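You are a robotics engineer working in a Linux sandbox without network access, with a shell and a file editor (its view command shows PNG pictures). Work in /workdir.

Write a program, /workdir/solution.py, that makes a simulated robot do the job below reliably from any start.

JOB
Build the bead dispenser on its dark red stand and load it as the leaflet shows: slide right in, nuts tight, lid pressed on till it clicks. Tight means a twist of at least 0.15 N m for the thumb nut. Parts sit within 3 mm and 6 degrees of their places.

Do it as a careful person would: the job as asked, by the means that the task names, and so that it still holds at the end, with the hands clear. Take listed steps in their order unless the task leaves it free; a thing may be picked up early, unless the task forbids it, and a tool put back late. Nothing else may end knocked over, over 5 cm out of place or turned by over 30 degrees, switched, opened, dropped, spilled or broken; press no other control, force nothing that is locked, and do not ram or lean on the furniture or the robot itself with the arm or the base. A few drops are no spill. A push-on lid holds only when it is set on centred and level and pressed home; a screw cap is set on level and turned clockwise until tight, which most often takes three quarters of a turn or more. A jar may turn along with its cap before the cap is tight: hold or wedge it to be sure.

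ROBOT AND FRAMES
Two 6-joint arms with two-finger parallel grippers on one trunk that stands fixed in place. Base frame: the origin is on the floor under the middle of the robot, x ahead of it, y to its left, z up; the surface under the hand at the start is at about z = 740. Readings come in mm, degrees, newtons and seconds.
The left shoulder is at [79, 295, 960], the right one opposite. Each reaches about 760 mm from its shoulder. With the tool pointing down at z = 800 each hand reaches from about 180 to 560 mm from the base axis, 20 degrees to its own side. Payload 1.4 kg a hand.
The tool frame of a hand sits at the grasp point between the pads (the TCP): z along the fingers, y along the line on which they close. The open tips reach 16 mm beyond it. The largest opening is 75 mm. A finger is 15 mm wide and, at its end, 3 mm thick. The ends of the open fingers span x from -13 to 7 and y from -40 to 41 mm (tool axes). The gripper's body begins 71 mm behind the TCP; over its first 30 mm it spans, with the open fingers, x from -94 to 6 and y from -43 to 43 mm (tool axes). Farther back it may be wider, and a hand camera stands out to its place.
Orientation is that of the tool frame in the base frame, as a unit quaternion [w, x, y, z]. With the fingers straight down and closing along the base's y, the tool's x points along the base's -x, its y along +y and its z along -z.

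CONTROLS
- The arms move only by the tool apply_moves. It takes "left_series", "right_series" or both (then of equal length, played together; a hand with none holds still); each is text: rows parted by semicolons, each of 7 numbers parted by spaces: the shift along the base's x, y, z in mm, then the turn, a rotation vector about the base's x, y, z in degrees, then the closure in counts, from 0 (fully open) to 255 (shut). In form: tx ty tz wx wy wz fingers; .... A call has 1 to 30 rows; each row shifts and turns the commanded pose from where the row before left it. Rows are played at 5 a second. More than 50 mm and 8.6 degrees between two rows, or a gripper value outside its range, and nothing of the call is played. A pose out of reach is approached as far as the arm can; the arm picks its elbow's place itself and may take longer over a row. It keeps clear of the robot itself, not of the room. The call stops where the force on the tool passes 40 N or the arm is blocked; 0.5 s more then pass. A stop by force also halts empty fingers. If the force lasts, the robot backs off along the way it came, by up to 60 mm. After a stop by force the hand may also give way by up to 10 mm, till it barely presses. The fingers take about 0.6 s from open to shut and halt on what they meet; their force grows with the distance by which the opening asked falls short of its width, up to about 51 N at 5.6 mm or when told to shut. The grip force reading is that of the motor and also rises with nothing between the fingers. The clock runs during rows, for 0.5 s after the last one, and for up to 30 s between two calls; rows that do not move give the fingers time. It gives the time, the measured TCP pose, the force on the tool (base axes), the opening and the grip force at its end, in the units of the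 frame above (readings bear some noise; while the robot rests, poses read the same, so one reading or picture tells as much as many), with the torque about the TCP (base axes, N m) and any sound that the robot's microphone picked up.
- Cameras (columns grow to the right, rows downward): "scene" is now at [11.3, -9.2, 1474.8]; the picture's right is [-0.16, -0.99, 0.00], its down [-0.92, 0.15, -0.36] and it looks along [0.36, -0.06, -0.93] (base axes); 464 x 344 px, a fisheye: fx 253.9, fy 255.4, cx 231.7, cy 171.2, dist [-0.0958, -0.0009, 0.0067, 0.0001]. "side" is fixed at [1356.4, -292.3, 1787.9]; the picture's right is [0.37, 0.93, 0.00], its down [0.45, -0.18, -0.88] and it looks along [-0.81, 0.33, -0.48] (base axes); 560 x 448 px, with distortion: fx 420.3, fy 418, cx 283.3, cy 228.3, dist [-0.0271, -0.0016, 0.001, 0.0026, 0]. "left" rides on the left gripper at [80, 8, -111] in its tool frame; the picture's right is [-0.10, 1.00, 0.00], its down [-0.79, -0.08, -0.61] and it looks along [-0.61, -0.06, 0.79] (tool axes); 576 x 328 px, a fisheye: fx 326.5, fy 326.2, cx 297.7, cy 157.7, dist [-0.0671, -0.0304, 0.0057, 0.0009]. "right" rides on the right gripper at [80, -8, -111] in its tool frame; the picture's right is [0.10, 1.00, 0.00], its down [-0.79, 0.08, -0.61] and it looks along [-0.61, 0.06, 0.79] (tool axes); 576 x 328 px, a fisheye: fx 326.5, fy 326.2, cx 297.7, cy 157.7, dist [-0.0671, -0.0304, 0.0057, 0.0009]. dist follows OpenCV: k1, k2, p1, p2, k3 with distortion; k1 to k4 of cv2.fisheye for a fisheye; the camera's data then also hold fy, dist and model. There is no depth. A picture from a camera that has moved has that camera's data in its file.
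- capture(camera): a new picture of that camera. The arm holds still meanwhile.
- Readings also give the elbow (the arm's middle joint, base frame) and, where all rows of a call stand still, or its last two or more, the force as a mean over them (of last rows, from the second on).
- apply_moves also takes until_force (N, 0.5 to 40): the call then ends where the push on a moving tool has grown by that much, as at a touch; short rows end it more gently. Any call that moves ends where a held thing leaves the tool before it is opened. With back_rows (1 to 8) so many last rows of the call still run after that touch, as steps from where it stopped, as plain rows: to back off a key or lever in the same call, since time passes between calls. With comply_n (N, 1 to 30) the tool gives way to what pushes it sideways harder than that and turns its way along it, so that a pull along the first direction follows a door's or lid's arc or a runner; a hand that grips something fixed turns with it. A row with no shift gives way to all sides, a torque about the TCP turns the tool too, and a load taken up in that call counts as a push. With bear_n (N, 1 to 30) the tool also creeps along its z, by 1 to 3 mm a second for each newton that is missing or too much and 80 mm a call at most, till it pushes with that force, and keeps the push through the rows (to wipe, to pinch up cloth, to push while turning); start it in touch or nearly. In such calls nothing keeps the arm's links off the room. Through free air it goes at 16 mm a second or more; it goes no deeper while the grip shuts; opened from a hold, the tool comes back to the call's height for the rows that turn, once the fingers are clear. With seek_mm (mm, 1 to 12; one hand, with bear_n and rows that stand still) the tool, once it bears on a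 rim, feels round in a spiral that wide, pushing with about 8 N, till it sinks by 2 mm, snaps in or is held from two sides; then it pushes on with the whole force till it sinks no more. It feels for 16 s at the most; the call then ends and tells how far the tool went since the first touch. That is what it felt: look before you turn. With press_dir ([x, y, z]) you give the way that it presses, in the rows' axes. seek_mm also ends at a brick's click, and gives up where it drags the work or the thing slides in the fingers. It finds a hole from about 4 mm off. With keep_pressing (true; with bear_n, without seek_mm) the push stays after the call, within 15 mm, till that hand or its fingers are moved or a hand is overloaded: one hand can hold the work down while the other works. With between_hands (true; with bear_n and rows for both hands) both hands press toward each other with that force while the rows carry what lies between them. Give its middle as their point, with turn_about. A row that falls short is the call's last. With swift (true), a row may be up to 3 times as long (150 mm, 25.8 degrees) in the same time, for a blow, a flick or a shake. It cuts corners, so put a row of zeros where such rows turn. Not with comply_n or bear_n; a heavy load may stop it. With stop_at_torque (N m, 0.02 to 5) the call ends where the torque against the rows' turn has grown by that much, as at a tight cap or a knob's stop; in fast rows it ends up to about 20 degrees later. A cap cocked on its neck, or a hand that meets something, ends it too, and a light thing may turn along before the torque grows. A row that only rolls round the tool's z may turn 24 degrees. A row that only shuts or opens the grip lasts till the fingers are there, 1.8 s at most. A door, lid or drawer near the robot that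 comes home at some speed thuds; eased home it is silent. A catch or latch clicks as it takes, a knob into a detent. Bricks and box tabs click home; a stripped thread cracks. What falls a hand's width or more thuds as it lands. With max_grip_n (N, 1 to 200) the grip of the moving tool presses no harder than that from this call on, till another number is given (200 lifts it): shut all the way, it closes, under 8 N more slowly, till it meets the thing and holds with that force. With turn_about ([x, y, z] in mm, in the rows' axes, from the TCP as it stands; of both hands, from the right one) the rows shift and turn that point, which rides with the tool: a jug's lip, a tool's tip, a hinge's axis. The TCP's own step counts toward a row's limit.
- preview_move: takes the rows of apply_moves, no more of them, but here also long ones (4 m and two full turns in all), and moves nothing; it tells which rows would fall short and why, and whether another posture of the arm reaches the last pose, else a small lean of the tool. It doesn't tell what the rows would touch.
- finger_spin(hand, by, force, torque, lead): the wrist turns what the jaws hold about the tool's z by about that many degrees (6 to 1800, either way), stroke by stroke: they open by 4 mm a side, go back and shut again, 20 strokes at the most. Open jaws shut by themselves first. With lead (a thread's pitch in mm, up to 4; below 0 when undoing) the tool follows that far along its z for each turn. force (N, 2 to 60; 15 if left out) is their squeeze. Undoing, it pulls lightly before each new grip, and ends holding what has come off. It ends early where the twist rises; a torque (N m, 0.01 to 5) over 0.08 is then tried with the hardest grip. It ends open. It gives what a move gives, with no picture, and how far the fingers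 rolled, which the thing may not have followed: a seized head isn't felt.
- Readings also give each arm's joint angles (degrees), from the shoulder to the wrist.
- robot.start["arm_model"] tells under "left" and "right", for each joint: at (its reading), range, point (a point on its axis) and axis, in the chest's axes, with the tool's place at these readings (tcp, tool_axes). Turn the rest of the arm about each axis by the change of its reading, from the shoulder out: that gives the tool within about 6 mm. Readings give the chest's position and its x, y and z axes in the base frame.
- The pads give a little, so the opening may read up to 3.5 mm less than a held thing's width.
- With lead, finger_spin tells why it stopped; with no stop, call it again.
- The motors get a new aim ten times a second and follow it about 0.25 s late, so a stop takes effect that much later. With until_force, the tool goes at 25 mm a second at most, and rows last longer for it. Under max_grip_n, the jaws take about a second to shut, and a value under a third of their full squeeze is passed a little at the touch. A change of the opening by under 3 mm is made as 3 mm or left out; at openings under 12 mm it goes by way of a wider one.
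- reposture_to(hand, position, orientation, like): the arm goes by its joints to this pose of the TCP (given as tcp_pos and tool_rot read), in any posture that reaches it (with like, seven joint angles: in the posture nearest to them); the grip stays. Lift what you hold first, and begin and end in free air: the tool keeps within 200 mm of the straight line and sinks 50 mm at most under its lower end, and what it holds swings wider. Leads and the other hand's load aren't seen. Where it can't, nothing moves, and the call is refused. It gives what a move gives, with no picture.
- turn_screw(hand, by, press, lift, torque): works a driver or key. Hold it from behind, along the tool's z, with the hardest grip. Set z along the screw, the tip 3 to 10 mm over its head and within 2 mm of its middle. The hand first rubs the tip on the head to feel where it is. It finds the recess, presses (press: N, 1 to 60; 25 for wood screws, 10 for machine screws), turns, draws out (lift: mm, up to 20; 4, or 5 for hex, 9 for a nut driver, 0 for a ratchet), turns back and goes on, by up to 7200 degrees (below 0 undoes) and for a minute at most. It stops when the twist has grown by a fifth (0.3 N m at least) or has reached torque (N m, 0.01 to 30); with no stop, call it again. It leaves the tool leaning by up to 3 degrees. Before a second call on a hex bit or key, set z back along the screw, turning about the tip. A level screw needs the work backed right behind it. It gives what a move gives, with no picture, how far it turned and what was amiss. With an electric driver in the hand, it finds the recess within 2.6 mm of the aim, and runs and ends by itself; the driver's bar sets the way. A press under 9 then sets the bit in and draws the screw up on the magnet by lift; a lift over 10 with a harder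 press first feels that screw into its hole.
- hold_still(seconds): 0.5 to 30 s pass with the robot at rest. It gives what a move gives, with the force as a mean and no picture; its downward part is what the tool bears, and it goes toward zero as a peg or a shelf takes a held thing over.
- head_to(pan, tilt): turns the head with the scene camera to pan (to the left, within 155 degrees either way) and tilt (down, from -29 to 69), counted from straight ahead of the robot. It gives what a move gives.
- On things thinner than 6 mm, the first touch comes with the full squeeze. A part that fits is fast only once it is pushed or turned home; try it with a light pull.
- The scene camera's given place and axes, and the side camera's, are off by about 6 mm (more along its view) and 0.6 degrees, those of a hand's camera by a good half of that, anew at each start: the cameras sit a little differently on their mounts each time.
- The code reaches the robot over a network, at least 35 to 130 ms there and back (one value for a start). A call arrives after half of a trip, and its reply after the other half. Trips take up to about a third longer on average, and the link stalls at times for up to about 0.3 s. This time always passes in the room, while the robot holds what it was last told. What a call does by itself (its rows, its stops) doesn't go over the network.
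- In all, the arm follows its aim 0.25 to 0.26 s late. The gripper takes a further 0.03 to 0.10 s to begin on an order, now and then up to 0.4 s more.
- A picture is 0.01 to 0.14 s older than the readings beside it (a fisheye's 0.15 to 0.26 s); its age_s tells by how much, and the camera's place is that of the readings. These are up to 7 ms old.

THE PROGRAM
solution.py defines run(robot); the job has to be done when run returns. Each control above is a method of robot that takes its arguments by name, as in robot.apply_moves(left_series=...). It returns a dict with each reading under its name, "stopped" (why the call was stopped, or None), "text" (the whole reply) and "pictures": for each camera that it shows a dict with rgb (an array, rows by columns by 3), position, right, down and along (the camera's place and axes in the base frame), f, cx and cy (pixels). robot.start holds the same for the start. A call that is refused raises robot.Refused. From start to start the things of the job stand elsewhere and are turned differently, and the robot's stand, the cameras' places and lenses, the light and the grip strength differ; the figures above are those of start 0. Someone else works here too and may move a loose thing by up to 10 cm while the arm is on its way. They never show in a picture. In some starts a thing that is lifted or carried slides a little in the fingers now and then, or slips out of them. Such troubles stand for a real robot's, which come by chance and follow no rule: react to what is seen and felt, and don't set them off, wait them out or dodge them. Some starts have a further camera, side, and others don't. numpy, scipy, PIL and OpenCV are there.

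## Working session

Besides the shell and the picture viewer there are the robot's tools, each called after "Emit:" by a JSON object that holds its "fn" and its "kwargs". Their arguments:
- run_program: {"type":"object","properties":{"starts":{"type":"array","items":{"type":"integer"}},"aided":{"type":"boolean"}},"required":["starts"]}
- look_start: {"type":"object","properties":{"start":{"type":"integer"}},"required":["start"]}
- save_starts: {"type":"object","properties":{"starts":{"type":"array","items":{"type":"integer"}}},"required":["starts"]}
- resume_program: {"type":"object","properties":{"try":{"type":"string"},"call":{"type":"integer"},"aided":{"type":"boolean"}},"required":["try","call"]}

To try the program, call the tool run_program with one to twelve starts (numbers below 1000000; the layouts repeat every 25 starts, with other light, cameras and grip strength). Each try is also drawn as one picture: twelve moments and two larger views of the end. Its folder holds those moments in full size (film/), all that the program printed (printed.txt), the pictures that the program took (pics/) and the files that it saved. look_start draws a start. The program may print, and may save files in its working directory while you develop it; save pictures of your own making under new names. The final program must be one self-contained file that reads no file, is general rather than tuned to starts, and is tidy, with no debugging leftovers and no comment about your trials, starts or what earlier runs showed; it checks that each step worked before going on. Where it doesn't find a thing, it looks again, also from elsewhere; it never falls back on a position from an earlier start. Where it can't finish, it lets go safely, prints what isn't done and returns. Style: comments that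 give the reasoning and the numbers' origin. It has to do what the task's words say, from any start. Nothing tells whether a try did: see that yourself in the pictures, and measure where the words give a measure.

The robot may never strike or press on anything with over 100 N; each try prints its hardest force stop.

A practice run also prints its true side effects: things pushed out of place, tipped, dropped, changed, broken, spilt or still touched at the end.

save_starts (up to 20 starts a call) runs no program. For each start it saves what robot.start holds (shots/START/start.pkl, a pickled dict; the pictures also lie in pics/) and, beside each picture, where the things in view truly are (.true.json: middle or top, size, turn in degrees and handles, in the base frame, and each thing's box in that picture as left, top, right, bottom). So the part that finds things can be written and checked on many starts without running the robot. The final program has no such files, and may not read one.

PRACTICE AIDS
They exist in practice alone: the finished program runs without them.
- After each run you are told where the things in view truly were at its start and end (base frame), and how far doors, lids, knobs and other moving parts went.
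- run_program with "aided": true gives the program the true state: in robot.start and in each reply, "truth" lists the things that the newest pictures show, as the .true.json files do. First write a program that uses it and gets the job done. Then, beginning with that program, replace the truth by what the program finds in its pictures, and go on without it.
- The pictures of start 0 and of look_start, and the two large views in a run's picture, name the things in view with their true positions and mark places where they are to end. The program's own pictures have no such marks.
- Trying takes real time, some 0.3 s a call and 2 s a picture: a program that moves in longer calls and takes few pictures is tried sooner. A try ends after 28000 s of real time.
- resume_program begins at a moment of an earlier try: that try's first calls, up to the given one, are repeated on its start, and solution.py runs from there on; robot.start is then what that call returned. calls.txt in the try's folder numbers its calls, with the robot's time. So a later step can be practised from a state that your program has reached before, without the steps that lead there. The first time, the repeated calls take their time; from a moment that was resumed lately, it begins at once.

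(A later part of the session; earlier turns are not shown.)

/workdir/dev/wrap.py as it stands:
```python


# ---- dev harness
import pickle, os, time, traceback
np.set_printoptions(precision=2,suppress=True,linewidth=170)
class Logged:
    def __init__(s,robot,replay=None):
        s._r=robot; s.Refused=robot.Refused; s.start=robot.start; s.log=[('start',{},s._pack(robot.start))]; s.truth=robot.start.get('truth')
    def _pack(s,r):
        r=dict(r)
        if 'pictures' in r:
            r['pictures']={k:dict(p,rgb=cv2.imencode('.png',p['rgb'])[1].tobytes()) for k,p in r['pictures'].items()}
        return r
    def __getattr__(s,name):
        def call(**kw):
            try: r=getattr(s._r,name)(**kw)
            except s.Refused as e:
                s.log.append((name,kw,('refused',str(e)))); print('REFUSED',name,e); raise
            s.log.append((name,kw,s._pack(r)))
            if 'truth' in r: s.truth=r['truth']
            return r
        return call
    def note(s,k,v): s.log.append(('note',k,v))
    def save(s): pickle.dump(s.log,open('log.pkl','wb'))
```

Emit:
{"fn": "run_program", "kwargs": {"starts": [138,143,125,126,129,130], "aided": true}}

```text
start 138: the program ran to its end; ended at 1195 s after 771 calls; force stops 0; side effects: none; picture: runs/035_start138/film.png
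truly, at the start (base frame, mm): dispenser slide middle [402.0, 358.0, 759.0], turned -77.0 degrees; dispenser cover middle [569.0, 504.0, 750.0], turned 29.0 degrees; dispenser tube middle [383.0, 159.0, 781.0], turned -72.0 degrees; catch cup middle [503.0, -97.0, 749.0], turned -84.0 degrees; gumball bead middle [447.0, 97.0, 750.0], turned 162.0 degrees; gumball bead middle [368.0, -18.0, 750.0], turned 58.0 degrees; gumball bead middle [425.0, -55.0, 764.0], turned -90.0 degrees; thumb nut middle [482.0, 371.0, 747.0], turned -51.0 degrees; thumb nut middle [611.0, 292.0, 747.0], turned -74.0 degrees; dispenser lid middle [608.0, 71.0, 746.0], turned -100.0 degrees; bead rest middle [425.0, -5.0, 747.0], turned -90.0 degrees; capsule cup middle [530.0, -225.0, 754.0], turned -90.0 degrees; capsule cup middle [485.0, -298.0, 754.0], turned -90.0 degrees
truly, at the end (base frame, mm): dispenser slide middle [505.0, 162.0, 819.0], turned -90.0 degrees; dispenser cover middle [506.0, 179.0, 832.0], turned -89.0 degrees; dispenser tube middle [506.0, 179.0, 868.0], turned -74.0 degrees; catch cup middle [430.0, 145.0, 753.0], turned -59.0 degrees; gumball bead middle [506.0, 180.0, 830.0], turned -121.0 degrees; gumball bead middle [506.0, 178.0, 850.0], turned 33.0 degrees; thumb nut middle [533.0, 135.0, 834.0], turned 22.0 degrees; thumb nut middle [477.0, 225.0, 834.0], turned 43.0 degrees; dispenser lid middle [506.0, 179.0, 910.0], turned -134.0 degrees

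start 143: the program ran to its end; ended at 1242 s after 855 calls; force stops 0; side effects: none; picture: runs/035_start143/film.png
truly, at the start (base frame, mm): dispenser slide middle [364.0, 478.0, 759.0], turned -132.0 degrees; dispenser cover middle [560.0, 473.0, 750.0], turned -162.0 degrees; dispenser tube middle [509.0, -146.0, 781.0], turned 39.0 degrees; catch cup middle [583.0, -144.0, 749.0], turned 17.0 degrees; gumball bead middle [422.0, 42.0, 750.0], turned -53.0 degrees; gumball bead middle [485.0, -24.0, 762.0], turned -19.0 degrees; gumball bead middle [530.0, -58.0, 762.0], turned 66.0 degrees; thumb nut middle [359.0, 242.0, 747.0], turned 156.0 degrees; thumb nut middle [561.0, 309.0, 747.0], turned 162.0 degrees; dispenser lid middle [635.0, -34.0, 746.0], turned 30.0 degrees; capsule cup middle [535.0, -298.0, 754.0], turned -90.0 degrees; puffy flower charm middle [594.0, -385.0, 746.0], turned -60.0 degrees; puffy heart charm middle [605.0, -450.0, 746.0], turned -85.0 degrees; puffy butterfly charm middle [601.0, -510.0, 746.0], turned -78.0 degrees; bead rest middle [503.0, 5.0, 747.0], turned -80.0 degrees; capsule cup middle [615.0, -300.0, 754.0], turned -90.0 degrees
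truly, at the end (base frame, mm): dispenser slide middle [555.0, 162.0, 819.0], turned -90.0 degrees; dispenser cover middle [555.0, 179.0, 832.0], turned 91.0 degrees; dispenser tube middle [556.0, 179.0, 868.0], turned -172.0 degrees; catch cup middle [480.0, 146.0, 753.0], turned -37.0 degrees; gumball bead middle [557.0, 180.0, 830.0], turned 112.0 degrees; gumball bead middle [555.0, 178.0, 849.0], turned 113.0 degrees; thumb nut middle [527.0, 225.0, 834.0], turned 107.0 degrees; thumb nut middle [583.0, 135.0, 834.0], turned 55.0 degrees; dispenser lid middle [556.0, 179.0, 910.0], turned 110.0 degrees

start 125: the program ran to its end; ended at 1065 s after 728 calls; force stops 0; side effects: none; picture: runs/035_start125/film.png
truly, at the start (base frame, mm): dispenser slide middle [442.0, 407.0, 759.0], turned 124.0 degrees; dispenser cover middle [325.0, 229.0, 750.0], turned 39.0 degrees; dispenser tube middle [521.0, -235.0, 781.0], turned -3.0 degrees; catch cup middle [602.0, 75.0, 749.0], turned -167.0 degrees; gumball bead middle [285.0, 23.0, 762.0], turned -120.0 degrees; gumball bead middle [341.0, -69.0, 750.0], turned 127.0 degrees; gumball bead middle [283.0, -83.0, 762.0], turned 18.0 degrees; thumb nut middle [478.0, 250.0, 747.0], turned -168.0 degrees; thumb nut middle [426.0, 177.0, 747.0], turned -3.0 degrees; dispenser lid middle [453.0, -178.0, 746.0], turned -28.0 degrees; bead rest middle [302.0, -35.0, 747.0], turned -93.0 degrees; capsule cup middle [530.0, -325.0, 754.0], turned -90.0 degrees
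truly, at the end (base frame, mm): dispenser slide middle [505.0, 62.0, 819.0], turned -90.0 degrees; dispenser cover middle [505.0, 79.0, 832.0], turned 91.0 degrees; dispenser tube middle [506.0, 79.0, 868.0], turned -117.0 degrees; catch cup middle [430.0, 45.0, 753.0], turned -111.0 degrees; gumball bead middle [507.0, 78.0, 829.0], turned -63.0 degrees; gumball bead middle [505.0, 80.0, 849.0], turned 56.0 degrees; thumb nut middle [533.0, 35.0, 834.0], turned -149.0 degrees; thumb nut middle [477.0, 125.0, 834.0], turned -80.0 degrees; dispenser lid middle [506.0, 79.0, 910.0], turned -19.0 degrees; capsule cup middle [485.0, -398.0, 754.0], turned -90.0 degrees; puffy flower charm middle [544.0, -485.0, 746.0], turned -60.0 degrees

start 126: the program ran to its end; ended at 1032 s after 706 calls; force stops 0; side effects: none; picture: runs/035_start126/film.png
truly, at the start (base frame, mm): dispenser slide middle [447.0, 426.0, 759.0], turned -155.0 degrees; dispenser cover middle [350.0, 213.0, 750.0], turned 173.0 degrees; dispenser tube middle [323.0, 119.0, 781.0], turned 13.0 degrees; catch cup middle [350.0, 33.0, 749.0], turned -7.0 degrees; gumball bead middle [546.0, 98.0, 762.0], turned -117.0 degrees; gumball bead middle [489.0, -46.0, 750.0], turned 75.0 degrees; gumball bead middle [538.0, -101.0, 750.0], turned -156.0 degrees; thumb nut middle [464.0, 340.0, 747.0], turned -29.0 degrees; thumb nut middle [652.0, 282.0, 747.0], turned 95.0 degrees; dispenser lid middle [665.0, 137.0, 746.0], turned 61.0 degrees; bead rest middle [521.0, 51.0, 747.0], turned -96.0 degrees; capsule cup middle [580.0, -175.0, 754.0], turned -90.0 degrees; capsule cup middle [535.0, -248.0, 754.0], turned -90.0 degrees
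truly, at the end (base frame, mm): dispenser slide middle [555.0, 212.0, 819.0], turned -90.0 degrees; dispenser cover middle [556.0, 229.0, 832.0], turned 91.0 degrees; dispenser tube middle [556.0, 229.0, 868.0], turned 89.0 degrees; catch cup middle [480.0, 197.0, 753.0], turned 88.0 degrees; gumball bead middle [556.0, 231.0, 830.0], turned 15.0 degrees; gumball bead middle [556.0, 228.0, 810.0], turned 129.0 degrees; gumball bead middle [556.0, 228.0, 850.0], turned -172.0 degrees; thumb nut middle [583.0, 185.0, 834.0], turned 12.0 degrees; thumb nut middle [527.0, 275.0, 834.0], turned 63.0 degrees; dispenser lid middle [556.0, 229.0, 910.0], turned 77.0 degrees

start 129: the program ran to its end; ended at 1040 s after 678 calls; force stops 0; side effects: none; picture: runs/035_start129/film.png
truly, at the start (base frame, mm): dispenser slide middle [635.0, -22.0, 759.0], turned -44.0 degrees; dispenser cover middle [604.0, -315.0, 750.0], turned 48.0 degrees; dispenser tube middle [463.0, -453.0, 781.0], turned 51.0 degrees; catch cup middle [517.0, -81.0, 749.0], turned 80.0 degrees; gumball bead middle [413.0, -192.0, 750.0], turned 17.0 degrees; gumball bead middle [281.0, -278.0, 750.0], turned -95.0 degrees; gumball bead middle [311.0, -331.0, 762.0], turned -63.0 degrees; thumb nut middle [578.0, -147.0, 747.0], turned 32.0 degrees; thumb nut middle [643.0, -218.0, 747.0], turned -30.0 degrees; dispenser lid middle [522.0, -397.0, 746.0], turned -128.0 degrees; bead rest middle [331.0, -316.0, 747.0], turned -134.0 degrees; capsule cup middle [251.0, -569.0, 754.0], turned -135.0 degrees; capsule cup middle [168.0, -589.0, 754.0], turned -135.0 degrees; capsule cup middle [223.0, -647.0, 754.0], turned -135.0 degrees
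truly, at the end (base frame, mm): dispenser slide middle [507.0, -277.0, 819.0], turned -135.0 degrees; dispenser cover middle [521.0, -265.0, 832.0], turned -135.0 degrees; dispenser tube middle [521.0, -265.0, 868.0], turned 91.0 degrees; catch cup middle [443.0, -235.0, 753.0], turned 51.0 degrees; gumball bead middle [521.0, -266.0, 830.0], turned 22.0 degrees; gumball bead middle [519.0, -263.0, 810.0], turned 113.0 degrees; gumball bead middle [520.0, -264.0, 849.0], turned 14.0 degrees; thumb nut middle [508.0, -317.0, 834.0], turned 115.0 degrees; thumb nut middle [532.0, -214.0, 834.0], turned 82.0 degrees; dispenser lid middle [521.0, -265.0, 910.0], turned 112.0 degrees; capsule cup middle [168.0, -589.0, 754.0], turned -135.0 degrees; capsule cup middle [251.0, -569.0, 754.0], turned -135.0 degrees; capsule cup middle [223.0, -647.0, 754.0], turned -135.0 degrees; puffy flower charm middle [149.0, -692.0, 746.0], turned -105.0 degrees; puffy heart charm middle [110.0, -746.0, 746.0], turned -130.0 degrees; bead rest middle [331.0, -316.0, 747.0], turned -134.0 degrees

start 130: the program ran to its end; ended at 1081 s after 732 calls; force stops 0; side effects: none; picture: runs/035_start130/film.png
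truly, at the start (base frame, mm): dispenser slide middle [372.0, 205.0, 759.0], turned 133.0 degrees; dispenser cover middle [564.0, 185.0, 750.0], turned -129.0 degrees; dispenser tube middle [599.0, 32.0, 781.0], turned -90.0 degrees; catch cup middle [338.0, -22.0, 749.0], turned 53.0 degrees; gumball bead middle [442.0, 9.0, 754.0], turned -131.0 degrees; gumball bead middle [364.0, -208.0, 750.0], turned 92.0 degrees; gumball bead middle [396.0, -301.0, 750.0], turned 30.0 degrees; thumb nut middle [460.0, 131.0, 747.0], turned -64.0 degrees; thumb nut middle [608.0, 83.0, 747.0], turned -155.0 degrees; dispenser lid middle [536.0, -218.0, 746.0], turned 169.0 degrees; bead rest middle [438.0, -249.0, 747.0], turned -91.0 degrees
truly, at the end (base frame, mm): dispenser slide middle [505.0, -37.0, 819.0], turned -90.0 degrees; dispenser cover middle [504.0, -20.0, 832.0], turned -90.0 degrees; dispenser tube middle [504.0, -20.0, 868.0], turned -99.0 degrees; catch cup middle [429.0, -53.0, 753.0], turned -137.0 degrees; gumball bead middle [504.0, -19.0, 849.0], turned -172.0 degrees; gumball bead middle [505.0, -18.0, 810.0], turned -142.0 degrees; gumball bead middle [504.0, -22.0, 830.0], turned -44.0 degrees; thumb nut middle [533.0, -65.0, 834.0], turned -108.0 degrees; thumb nut middle [477.0, 25.0, 834.0], turned 158.0 degrees; dispenser lid middle [504.0, -20.0, 910.0], turned 115.0 degrees; capsule cup middle [485.0, -498.0, 754.0], turned -90.0 degrees; capsule cup middle [530.0, -425.0, 754.0], turned -90.0 degrees; puffy flower charm middle [544.0, -585.0, 746.0], turned -60.0 degrees
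```

```bash
cd /workdir; python3 dev/brief.py runs/035_*; for r in runs/035_*; do awk '/STEP nut 1/,/STEP catch/' $r/out.txt | grep "GAUGE\|PECK" | sed 's/  */ /g; s/\[[^]]*,[^]]*\] //' | cut -c1-100 | head -10; done
```

```text
== runs/035_start125
slide: l5.6/-5 peck1 c1.0 | cover: l0.9/0 peck1 c0.74 | nut 1: l8.0/25 g0.07 peck1 c0.77 T(l35) 6.2t,3h | nut 2: l2.8/0 g-1.46 peck1 c0.85 T(l5) 6.4t,3h | catch cup: l12.9/45 peck1 c0.75 | tube: ASIDE r4.7/0 l4.6/20 peck1 c0.61 | bead 1: l5.3/0 c0.66 | bead 2: l5.4/0 c0.62 | bead 3: l5.7/0 c0.64 | count of the beads: pile0.81 | lid: l9.8/40 F3.5 peck1 F10.9 c0.91 <Done: the dispenser is built and loaded.>
== runs/035_start126
slide: l2.3/0 peck3 c0.99 | cover: l1.2/0 <cover: it slipped out of the fingers> l1.2/0 peck2 c0.84 | nut 1: l7.6/25 g0.9 peck1 c0.77 T(l35) 6.1t,3h | nut 2: l15.1/50 g0.55 peck1 c0.93 T(l10) 6.1t,3h | catch cup: l6.0/30 peck1 c0.73 | tube: l5.0/20 peck1 c0.53 | bead 1: l6.2/25 c0.65 | bead 2: l7.0/0 c0.64 | bead 3: l7.9/40 c0.64 | count of the beads: pile0.27 pile0.19 pile0.6 | lid: l11.9/40 F3.7 peck1 F11.2 c0.88 <Done: the dispenser is built and loaded.>
== runs/035_start129
slide: r11.1/50 peck1 c1.0 | cover: r3.2/0 peck1 c0.83 | nut 1: r4.8/0 g-1.74 peck1 c0.79 T(r0) 6.1t,3h | nut 2: r10.3/-20 g-0.17 peck1 c0.99 T(r10) 6.1t,3h | catch cup: r5.0/-15 peck1 c0.82 | tube: r1.1/0 peck1 c0.79 | bead 1: r2.9/0 c0.8 | bead 2: r2.9/0 c0.83 | bead 3: r4.7/0 c0.82 | count of the beads: pile0.6 | lid: r3.8/0 F2.2 peck1 F9.9 c0.76 <Done: the dispenser is built and loaded.>
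== runs/035_start130
slide: ASIDE l0.3/0 r0.4/0 peck1 c0.97 | cover: l6.1/30 peck1 c0.78 | nut 1: r9.2/30 g0.98 peck1 c0.77 T(r30) 6.2t,3h | nut 2: l11.5/45 g1.05 peck4 c0.94 T(l25) 6.2t,3h | catch cup: l5.2/-15 peck1 c0.79 | tube: l10.3/35 peck1 c0.55 | bead 1: r4.1/0 c0.71 | bead 2: r4.2/0 c0.71 | bead 3: r7.8/-25 c0.7 | count of the beads: pile0.48 | lid: r7.6/30 F2.0 peck1 F10.3 c0.78 <Done: the dispenser is built and loaded.>
== runs/035_start138
slide: l0.3/0 peck1 c0.9 | cover: l5.1/25 peck11 c0.7 | nut 1: l3.9/0 g0.91 peck1 c0.77 T(l20) 6.1t,3h | nut 2: l8.4/-10 g-2.59 peck1 c0.76 T(l0) 6.1t,3h | catch cup: ASIDE l5.7/0 wide l7.0/35 peck1 c0.75 | tube: l2.1/0 peck1 c0.65 | bead 1: l3.0/0 c0.63 | bead 2: l5.2/0 c0.56 | bead 3: l5.5/0 c0.66 | count of the beads: pile0.28 pile0.99 | lid: l9.1/35 F6.1 peck1 F12.2 c0.84 <Done: the dispenser is built and loaded.>
== runs/035_start143
slide: l6.6/-10 peck1 deep-2.83 peck1 deep-2.76 peck1 deep-6.55 peck1 deep-7.09 c0.99 c0.99 c0.95 c0.95 c0.99 c0.98 l7.0/35 peck1 c0.97 | cover: l5.1/25 peck1 c0.8 | nut 1: l8.6/30 g-0.42 peck1 c0.75 T(l45) 6.1t,3h | nut 2: l2.8/0 g-1.29 peck1 c0.78 T(l10) 6.4t,3h | catch cup: r10.5/40 peck1 c0.71 | tube: ASIDE r5.5/0 l5.5/25 peck1 c0.57 | bead 1: l3.9/0 c0.67 | bead 2: l8.1/25 c0.64 | bead 3: l8.7/35 c0.65 | count of the beads: pile0.54 | lid: l13.5/45 <lid: it isn't where it was> ASIDE r14.1/30 l7.6/30 F6.4 peck1 F10.3 c0.78 <Done: the dispenser is built and loaded.>
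 GAUGE [1.94 2.62 0.07] TRUE [0.8 0.9 0.1] tilt 2 #165
 PECK [-0.1 0.16] False at [ 0.53 -0.46 -4.59] TRUE [1.1 0.6 0.4] tilt 0 #178
 GAUGE [-3.6 2.58 -1.46] TRUE [-1.1 1.4 -1.5] tilt 1 #332
 PECK [0.38 0.44] False at [ 1.03 1.93 -6.42] TRUE [-1.4 1. -1.4] tilt 0 #342
 GAUGE [2.6 2.54 0.9 ] TRUE [-0.1 -1.5 -0.1] tilt 3 #203
 PECK [-0.57 0.36] False at [-1.13 0.81 -4.04] TRUE [-0.2 -1. 1. ] tilt 0 #225
 GAUGE [6.68 1.57 0.55] TRUE [ 1.7 0.5 -0.5] tilt 2 #373
 PECK [ 0.14 -0.31] False at [ 1.01 -1.25 -4.47] TRUE [1.6 1. 0.5] tilt 0 #390
 GAUGE [ 3.1 -0.75 -1.74] #163
 PECK [-0.32 -0.72] False at [-0.32 -0.91 -6.15] #181
 GAUGE [ 4.73 1.35 -0.17] #331
 PECK [ 0.02 -0.04] False at [-0.48 -0.05 -4.67] #355
 GAUGE [-1.12 4.89 0.98] TRUE [ 0.6 -0.2 1. ] tilt 2 #185
 PECK [-0.81 -0.51] False at [-0.68 0.1 -3.93] TRUE [ 0.3 -0.6 1.1] tilt 0 #206
 GAUGE [ 7.05 -0.74 1.05] TRUE [-0.8 0.9 0. ] tilt 1 #358
 PECK [ 0.18 -0.32] False at [ 2.46 -3.58 1.12] TRUE [-1. 0.3 0.1] tilt 1 #371
 PECK [ 0.18 -0.32] True at [-0.5 -1.91 1.16] TRUE [-1.6 0.5 0.2] tilt 1 #377
 PECK [-0.93 1.84] False at [0.82 0.12 0.08] TRUE [-0.7 0.8 1.1] tilt 1 #402
 PECK [-0.93 1.84] True at [ 0.41 1.46 -3.73] TRUE [-1.1 0.4 1.3] tilt 0 #406
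 GAUGE [ 4.14 -2.57 0.91] TRUE [-2.4 -0.9 0.9] tilt 1 #276
 PECK [0.28 0.43] False at [-0.85 0.47 -3.99] TRUE [-1.4 -0.9 1. ] tilt 0 #288
 GAUGE [ 5.19 -0.12 -2.59] TRUE [-0.7 0.2 -2.6] tilt 1 #427
 PECK [-0.21 -0.94] False at [-0.14 -0.03 -7.15] TRUE [-0.9 -0.1 -2.2] tilt 0 #441
 GAUGE [ 4.83 3.21 -0.42] TRUE [ 1.1 0.7 -0.4] tilt 2 #264
 PECK [ 0.37 -0.42] False at [ 0.96 -0.57 -5.42] TRUE [ 1.1 1. -0.4] tilt 0 #283
 GAUGE [-4.44 0.1 -1.29] TRUE [-1.5 -0.4 -1.3] tilt 2 #438
 PECK [-0.15 0.55] False at [ 0.05 1.76 -6.08] TRUE [-1.3 -0. -1.1] tilt 0 #463
```

```bash
cd /workdir; ls; ls runs | tail -20; wc -l src/*.py; cat build.sh
```

```text
__pycache__
build.sh
dev
pics
runs
shots
solution.py
src
start0
tmp
032_start111
032_start112
033_start108
033_start113
033_start114
033_start115
033_start116
033_start133
034_start113
034_start117
034_start118
034_start119
034_start127
034_start128
035_start125
035_start126
035_start129
035_start130
035_start138
035_start143
   167 src/a_geom.py
   220 src/b_shapes.py
   252 src/c_vision.py
   203 src/d_arm.py
   127 src/e_plan.py
   261 src/f_cell.py
   266 src/g_find.py
   364 src/h_handle.py
   420 src/i_job.py
  2280 total
#!/bin/bash
# ./build.sh -> final file (DEV lines stripped);  ./build.sh dev -> with the logging harness
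cd /workdir
if [ "$1" = dev ]; then (echo 'import os; os.environ["OPENBLAS_NUM_THREADS"]="1"'; cat src/*.py dev/wrap.py dev/main.py) > solution.py
else cat src/*.py | grep -v '# DEV$' > solution.py; fi
python3 -m py_compile solution.py && wc -l solution.py
```

```bash
cd /workdir; cat src/i_job.py
```

```text
# -------------------------------------------------------------------- the job

class Guesses:
    """Where a hole may truly be, counted from where the pictures put it.

    They are off by about 2 mm along the line of sight and by 0.7 mm across it;
    one time in four, when little of the stand shows, by 2.5 mm to any side.
    """

    def __init__(self, arm, place):
        normal, sight = np.random.default_rng(0).normal, place[:3, 3] - (arm.hand @ arm.mount)[:3, 3]
        self.spots = normal(0, 0.7, (2000, 3)) + np.outer(normal(0, 2, 2000), sight / norm(sight))
        self.spots[::4, :2] += normal(0, 2.5, (500, 2))
        self.odds, self.heights, self.best = np.ones(2000), [], np.zeros(3)

    @property
    def level(self):
        """The height of the rim."""
        return max(self.heights, default=0.0)

    def missed(self, at, on_top=False):
        """A part sent to the best guess has come to rest at `at`, so the hole is over a
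        millimetre from both. If it rests flat `on_top`, its height also tells the error
        along the line of sight."""
        for spot, kept in ((at, 0.25), (self.best, 0.6)):
            self.odds *= np.maximum(kept, ramp(norm(self.spots[:, :2] - spot[:2]), 0.4, 1.5))
        self.heights += [at[2]] * bool(on_top)
        odds = self.odds
        if self.heights:
            odds = odds * (0.05 + np.exp(-0.5 * ((self.spots[:, 2] - self.level) / 0.5) ** 2))
        near = np.exp(-0.5 * (norm(self.spots[:400, None, :2] - self.spots[:, :2]) / 0.8) ** 2)
        self.best = self.spots[(near @ odds).argmax()] * [1, 1, 0]


class Job(Handler):

    def prepare(self):
        """Finds the stand, calibrates both arms on it and finds the parts."""
        for arm in self.arms.values():
            self.park(arm)
        best = Fit(None)
        for pan, tilt in ((0, 55), (-30, 55), (30, 55), (0, 42), (-50, 45), (50, 45)):
            self.robot.head_to(pan=pan, tilt=tilt)
            time.sleep(0.3)
            picture = self.robot.capture(camera="scene")["pictures"]["scene"]
            best = max(best, self.find_stand(View(picture, camera_pose(picture))), key=lambda fit: fit.score)
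            print("stand", best.score, None if best.T is None else (best.T[:3, 3], yaw_of(best.T)))  # DEV
            if best.score > 0.6:
                break
        if best.score < 0.3:
            raise Stuck("can't find the stand")
        self.stand = upright([*best.T[:2, 3], TABLE], yaw_of(best.T))
        for arm in self.arms.values():
            if not any(self.calibrate(arm) for _ in range(2)):
                raise Stuck(f"the {arm.side} camera can't make out the stand")
            print(arm.side, "mount", difference(arm.mount, arm.nominal), "off", arm.errors)  # DEV
        self.search()

    def feel_around(self, arm, T, rocking):
        """Takes the held part twice round T, out to 2.5 mm; a long one also rocks by a degree."""
        spiral = zip(np.linspace(1, 2.5, 14), np.arange(1, 15) * np.pi / 3.5)
        offsets = [[r * np.cos(t), r * np.sin(t), 0, 0, 0, rocking * np.sin(1.5 * t)] for r, t in spiral]
        arm.go(*[nudged(T, x) @ inv(arm.grasp) for x in offsets], T @ inv(arm.grasp))

    def place_at(self, arm, rim, long):
        """Where a picture shows the held part, counted from `rim`; of a `long` one the higher end counts."""
        self.check_grasp(arm, self.look(arm))
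        at = difference(arm.held.T, rim)[:3]
        if long:
            at[2] = apply(arm.held.T, arm.held.balls()[:, :3] * [1, 1, 0])[:, 2].max() - rim[2, 3]
        return at

    def gauge(self, arm, rim, guesses):
        """Sets the held nut on top of its stud, 4 mm off the middle, to see how high that is.

        A picture may be 3 mm wrong about a nut's height, and it sinks by only 5.
        """
        guesses.best = 4 * arm.hand[:3, 1]
        self.line_up(arm, shifted(rim, guesses.best + 5 * UP))
        self.lower(arm, shifted(rim, guesses.best - 8 * UP))
        at = self.place_at(arm, rim, False)
        print("  GAUGE", at, self.true_error(arm.held))  # DEV
        guesses.missed(at, 2.5 < norm(at[:2]) < 6.5 and abs(at[2]) < 4.5)
        self.lift_off(arm, guesses.level - at[2])

    def lift_off(self, arm, sunk):
        """Takes the held part, which is `sunk` mm below a rim, straight up to 6 mm above it."""
        arm.bias[:] = 0
        self.carry(arm, shifted(arm.held.T, (6 + sunk) * UP))

    def insert(self, arm, goal, entry, depth, lever=0.0):
        """Gets the held part, which hovers there, past the rim `entry` mm above its place.

        It is lined up and sent `depth` mm farther. The arm gives, so if it lands
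        on the rim it just stays there. It is then circled a little, and if that
        doesn't help, lifted and tried again where the hole now most likely is.
        """
        rim, nut = shifted(goal, entry * UP), arm.held.kind == "nut"
        guesses = Guesses(arm, rim)
        if nut:
            self.gauge(arm, rim, guesses)
        for _ in range(10):
            aim = shifted(rim, guesses.best)
            self.line_up(arm, shifted(aim, (guesses.level + 5) * UP), lever)
            low = self.lower(arm, shifted(aim, (guesses.level - depth) * UP))
            for circled in (False, True):
                if circled:
                    self.feel_around(arm, low, rocking=lever > 0)
                    self.lower(arm, shifted(aim, (guesses.level - depth) * UP))
                at = self.place_at(arm, rim, lever > 0)
                print("  PECK", difference(aim, rim)[:2], circled, "at", at, arm.reply[arm.side + "_force"], self.true_error(arm.held))  # DEV
                # In the hole a part is now at least 4 mm lower than on the rim. A deep
                # hole allows for a surer test: the part has to follow on to 13 mm.
                near, needed = norm(at[:2]) < 4, 7 if entry > 13 else 2.7
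                if near and entry > 13 and at[2] < -1.2:
                    self.lower(arm, shifted(aim, -13 * UP))
                    at = self.place_at(arm, rim, lever > 0)
                    print("  DEEP", at, self.true_error(arm.held))  # DEV
                if near and at[2] < guesses.level - needed:
                    return
                guesses.missed(at, near and nut)
            self.lift_off(arm, guesses.level - at[2])
        raise Lost(self.put_back(arm), "it didn't go in, and needs a new grip")

    def confirm(self, arm, part, place, within=2.5):
        """Whether a part shows in its place, from where the hand is or from other sides.

        A seated part shows up to 2 mm off and one that is perched on a rim 3 mm
        or more, so all clear views count, and not just the best.
        """
        doubt, others, errors = [2, 2, 1, 2, 2, 0.01 if part.kind in ROUND else 2], self.others(part), []
        for turn in (None, 35, -35, 0, 70, -70):
            if turn is not None and not self.look_at(arm, place[:3, 3], turn):
                continue
            fit = self.look(arm).fit(part.shape, place, doubt, others, 5.5)
            error = difference(fit.T, place)
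            print("  left", part.kind, round(fit.score, 2), fit.count, error, self.true_error(Part(part.kind, fit.T)))  # DEV
            if fit.score > 0.35 and fit.count >= 25 and not arm.view.hidden(part.shape, place, others):
                errors.append(max(norm(error[:3]) / within, norm(error[3:]) / 4.5))
                if np.mean(errors) < 1:
                    return True
        return False

    def leave(self, arm, place):
        """Lets go. Gives the part if it stays in its place, else notes where it is."""
        part = arm.held
        self.let_go(arm)
        if self.confirm(arm, part, place):
            part.T, part.done = place, True
            return part
        doubt = [6, 6, 6, 8, 8, 0.01 if part.kind in ROUND else 6]
        fit = arm.view.fit_around(part.shape, place, doubt, (-8, 0, 8), self.others(part), 8)
        if fit.score < 0.5:
            raise Lost(part, "it didn't stay in its place")
        part.T = fit.T
        self.inspect(part)
        return None

    def merge(self, part):
        """From now on a fitted part counts toward the stand's outline."""
        self.stand_shape = self.stand_shape.joined(part.shape, apply(inv(self.stand), part.T[:3, 3]))
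        part.shape = None

    def fit_slide(self):
        # It is lowered in 5 mm short of the channel's end, and pushed 5 mm past it.
        arm, goal = self.fetch("slide", [self.on_stand(SLIDE_HOME + 5, 0, CHANNEL_FLOOR)])
        self.bring(arm, shifted(goal, 27 * UP))
        self.insert(arm, goal, BLOCK_TOP - CHANNEL_FLOOR, 7, lever=60)
        self.carry(arm, goal)
        for x in (-5, -2.5):
            self.carry(arm, self.on_stand(SLIDE_HOME + x, 0, CHANNEL_FLOOR))
        part = self.leave(arm, self.on_stand(SLIDE_HOME, 0, CHANNEL_FLOOR))
        if part:
            self.merge(part)
        return part

    def fit_cover(self):
        arm, goal = self.fetch("cover", [self.on_stand(0, 0, BLOCK_TOP, yaw) for yaw in (0, 180)])
        self.bring(arm, shifted(goal, 21 * UP))
        self.insert(arm, goal, STUD_TOP - BLOCK_TOP, 7, lever=53)
        self.carry(arm, shifted(goal, -2 * UP))
        part = self.leave(arm, goal)
        if part:
            self.merge(part)
        return part

    def fit_nut(self, stud):
        """Sets a nut on a stud, where it sinks freely by 5 mm, and screws it down."""
        place = self.on_stand(*stud, COVER_TOP)
        arm, goal = self.fetch("nut", [place])
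        self.bring(arm, shifted(goal, 15 * UP))
        self.insert(arm, goal, STUD_TOP - COVER_TOP, 8)
        self.carry(arm, shifted(goal, (NUT_STARTED - 2) * UP))
        nut = self.leave(arm, shifted(place, NUT_STARTED * UP))
        if nut:
            nut.T = place
            if not any(self.tighten(nut) for _ in range(3)):
                raise Stuck("a nut doesn't get tight")
            self.merge(nut)
        return nut

    def stroke_range(self, nut):
        """The arm and lean that can swing farthest about a nut, and the ends of that swing."""
        best = (-np.inf,)
        for arm in self.arms.values():
            cost = grip_costs(arm, "nut", nut.T, self.obstacles(nut), spare=5)
            for lean in LEANS[LEANS >= 0]:
                free = np.tile(cost[:, LEANS == lean].ravel() - lean / 10 < 4, 2)
                for i, yaw in enumerate(YAWS):
                    n = np.argmin(np.r_[free[i:i + 25], False])
                    if n > 4 and n - lean / 8 > best[0]:
                        best = n - lean / 8, arm, lean, yaw, YAWS[i] + 5 * (n - 1)
        if len(best) == 1:
            raise Stuck("no hand can turn the nut")
        return best[1:]

    def tighten(self, nut):
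        """Turns a nut clockwise, stroke by stroke, until it resists with over 0.2 N m.

        The hand leans, so it swings about the stud instead of rolling its wrist.
        A free nut reads only the joints' friction, about 0.07 N m. On a seated
        one the pads slip over the knurl, and the twist swings between next to
        nothing and 0.4 to 0.7 N m. So near the end of the thread, which takes 6
        turns, it is read every 6 degrees, and three high readings mean tight.
        """
        arm, lean, low, high = self.stroke_range(nut)
        print("TIGHTEN", arm.side, lean, low, high)  # DEV

        def at(yaw, above):
            return shifted(grip_pose("nut", nut.T, yaw, lean), above * UP)

        def twist_felt():
            return arm.reply[arm.side + "_ft_torque"][2]

        yaw, turns, free, hard, wary = (low + high) / 2, 0.0, [0.1], 0, True
        arm.closure = closure_for(32)
        self.sight(arm, at(yaw, 35))
        self.follow(arm, at(yaw, 30))
        self.look(arm)
        arm.go(at(yaw, 3))
        self.look(arm)
        while hard < 3 and turns < 10:
            arm.go(*[at(a, 2) for a in np.linspace(yaw, high, 5)], step=36)
            arm.resync(0.4)
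            arm.jaws(0, max_grip_n=200)
            if arm.opening < 15:
                break
            hard, limit = 0, np.median(free) + 0.21
            if wary or turns > 5.7:
                for yaw in np.arange(high - 6, low - 1, -6):
                    arm.go(at(yaw, 1), step=15)
                    hard += twist_felt() > limit
                    print("     tq", yaw, twist_felt(), arm.opening)  # DEV
                    if hard == 3 or arm.opening < 15:
                        break
                wary = hard > 0
            else:
                stopped = arm.go(*[at(a, 1) for a in np.linspace(high, low, 5)], step=28, stop_at_torque=0.3)
                yaw = low + wrap(yaw_of(arm.hand @ inv(at(low, 0))))
                wary = bool(stopped) or twist_felt() > limit - 0.08
                free += [twist_felt()] * (not wary)
            turns += max(high - yaw, 20) / 360
            print("  turn", round(high - yaw), round(turns, 1), hard, arm.opening, arm.reply[arm.side + "_ft_torque"], arm.reply[arm.side + "_force"], (arm.reply["stopped"] or "")[:60])  # DEV
            arm.jaws(32)
        arm.jaws(32)
        arm.go(at(yaw, HOVER))
        # Should it resist early, a picture has to show that it is down on the cover.
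        return hard == 3 and (turns > 5.5 or self.confirm(arm, nut, nut.T))

    def fit_cup(self):
        place = self.on_stand(*RING, BOARD_TOP)
        arm, goal = self.fetch("cup", [place])
        # The fingertips have to stay above the ring.
        hand = inv(arm.grasp)
        if hand[2, 3] - tip_depth(180 - tilt_of(hand)) < RING_TOP - BOARD_TOP - 0.5:
            raise Lost(self.put_back(arm), "it rode up in the fingers, and needs a new grip")
        # On its way down it passes within a millimetre of the chute's lip, 26 mm up.
        outward = -0.8 * self.stand[:3, 1]
        self.bring(arm, shifted(goal, 30 * UP))
        self.line_up(arm, shifted(goal, 30 * UP + outward))
        self.carry(arm, shifted(goal, 12 * UP + outward))
        self.insert(arm, goal, RING_TOP - BOARD_TOP, 8)
        return self.leave(arm, goal)

    def fit_tube(self):
        arm, goal = self.fetch("tube", [self.on_stand(0, 0, COVER_TOP)])
        self.bring(arm, shifted(goal, 20 * UP))
        self.insert(arm, goal, SOCKET_TOP - COVER_TOP, 7)
        self.lower(arm, shifted(goal, -3 * UP))
        return self.leave(arm, goal)

    @property
    def tube(self):
        return next(part for part in self.parts if part.kind == "tube")

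    def over_tube(self, arm, goal):
        """Brings the held part above `goal`, and gives that pose set right by the
        tube's mouth: the tube has a degree or two of play in its socket."""
        self.bring(arm, shifted(goal, 10 * UP))
        tube, mouth = self.tube, [0, 0, TUBE_TOP - COVER_TOP]
        fit = arm.view.fit(tube.shape, tube.T, [0.8, 0.8, 0.7, 0.8, 0.8, 0.01], self.others(tube), 5.5)
        print("  mouth", round(fit.score, 2), fit.count, apply(fit.T, mouth) - apply(tube.T, mouth))  # DEV
        return shifted(goal, apply(fit.T, mouth) - apply(tube.T, mouth)) if fit.score > 0.3 else goal

    def load_bead(self):
        arm, goal = self.fetch("bead", [self.on_stand(0, 0, TUBE_TOP + 2)])
        # Opening fingers would catch the tube's rim, so their tips stay 6 mm above it.
        hand = goal @ inv(arm.grasp)
        tips = hand[2, 3] - tip_depth(180 - tilt_of(hand)) - TABLE - TUBE_TOP
        goal = self.over_tube(arm, shifted(goal, max(0, 6 - tips) * UP))
        bead = arm.held
        try:
            self.line_up(arm, goal)
            self.let_go(arm)
        except Lost:
            # The mouth is 5 mm wider than a bead all round, so one that slips here falls in.
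            if norm(bead.T[:2, 3] - goal[:2, 3]) > 5:
                raise
        bead.T, bead.done, bead.shape = self.on_stand(0, 0, CHANNEL_FLOOR), True, None
        if not self.confirm(arm, self.tube, self.tube.T, 4):
            raise Stuck("the tube is no longer in its socket")
        return bead

    def count_beads(self):
        """Checks that the tube holds all three beads, and loads any that went astray."""
        if self.third_bead_shows():
            return True
        counted = next(part for part in self.parts if part.kind == "bead" and part.done)
        self.parts.remove(counted)
        try:
            self.search([self.stand[:3, 3]], strict=True)
        except Stuck:
            print("The top bead doesn't show in the tube, but none lies about either.")
            self.parts.append(counted)
            return True
        self.attempt(self.load_bead)
        return False

    def third_bead_shows(self):
        """Whether the pile of beads reaches above the socket, which takes all three.

        From 15 degrees above, the purple cover isn't in the background. The milky
        wall pales the bead, so its colour is compared with that higher up.
        """
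        top = apply(self.stand, [0, 0, CHANNEL_FLOOR + 5 * BEAD + 3])
        for turn, arm in itertools.product((0, 35, -35), self.nearest_first(top)):
            if self.look_at(arm, top, turn, ((240, 15), (300, 15), (380, 15))):
                view = self.look(arm)
                bead, empty = (view.at(view.looks[PURPLE], top + circle(3, z, n=8)[:, :3]).mean()
                               for z in (0, 30))
                print("  PILE", arm.side, turn, round(bead, 2), round(empty, 2))  # DEV
                if bead > empty + 0.3:
                    return True
        return False

    def fit_lid(self):
        """Presses the lid on until it clicks, which takes about 13 N."""
        arm, goal = self.fetch("lid", [self.on_stand(0, 0, LID_HOME)])
        goal = self.over_tube(arm, goal)
        # The push drives a leaning hand outward, at 45 degrees by over a millimetre.
        guesses, drift = Guesses(arm, goal), 1.7 * arm.hand[:3, 2] * [1, 1, 0]
        for _ in range(10):
            aim = shifted(goal, guesses.best - drift)
            self.line_up(arm, shifted(aim, 11 * UP))
            self.lower(arm, shifted(aim, -2 * UP))
            # On the tube's rim it stays 5.8 mm up; over it, it sinks to the catch.
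            at = difference(arm.hand @ arm.grasp, goal)[:3]
            print("  PECK", difference(aim, goal)[:2], "at", at, self.true_error(arm.held))  # DEV
            if at[2] < 4.5 and "snap" not in arm.reply["text"]:
                self.lower(arm, shifted(aim, -36 * UP), 32)
            if "snap" in arm.reply["text"]:
                lid = arm.held
                self.let_go(arm)
                if not self.confirm(arm, lid, goal, 4):
                    raise Stuck("the lid clicked, but doesn't show on the tube")
                return lid
            guesses.missed(at)
            arm.bias[:] = 0
        raise Lost(self.put_back(arm), "it didn't click, and needs a new grip")

    def attempt(self, step):
        """Repeats a step until it has worked; a lost part is searched for first."""
        for _ in range(6):
            try:
                if step():
                    return
            except Lost as trouble:
                print("Looking again for the", trouble)
                self.look_again(trouble.part)
        raise Stuck("it went wrong six times")

    def withdraw(self):
        """Sets down what a hand still holds, and parks both hands."""
        moves = [functools.partial(self.put_back, arm) for arm in self.arms.values() if arm.held]
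        for move in moves + [functools.partial(self.park, arm) for arm in self.arms.values()]:
            try:
                move()
            except (Lost, Stuck, self.robot.Refused) as trouble:
                print(f"Trouble while withdrawing ({trouble}).")


def run(robot):
    job = Job(robot)
    steps = [("slide", job.fit_slide), ("cover", job.fit_cover)]
    steps += [(f"nut {n}", functools.partial(job.fit_nut, stud)) for n, stud in enumerate(STUDS, 1)]
    steps += [("catch cup", job.fit_cup), ("tube", job.fit_tube)]
    steps += [(f"bead {n}", job.load_bead) for n in (1, 2, 3)]
    steps += [("count of the beads", job.count_beads), ("lid", job.fit_lid)]
    try:
        job.prepare()
        while steps:
            print("STEP", steps[0][0], job.arms["left"].reply["clock"])  # DEV
            job.attempt(steps[0][1])
            steps.pop(0)
        print("Done: the dispenser is built and loaded.")
    except (Stuck, robot.Refused, np.linalg.LinAlgError) as trouble:
        print(f"Stopped ({trouble}). Not done:", ", ".join(name for name, _ in steps))
    job.withdraw()
```

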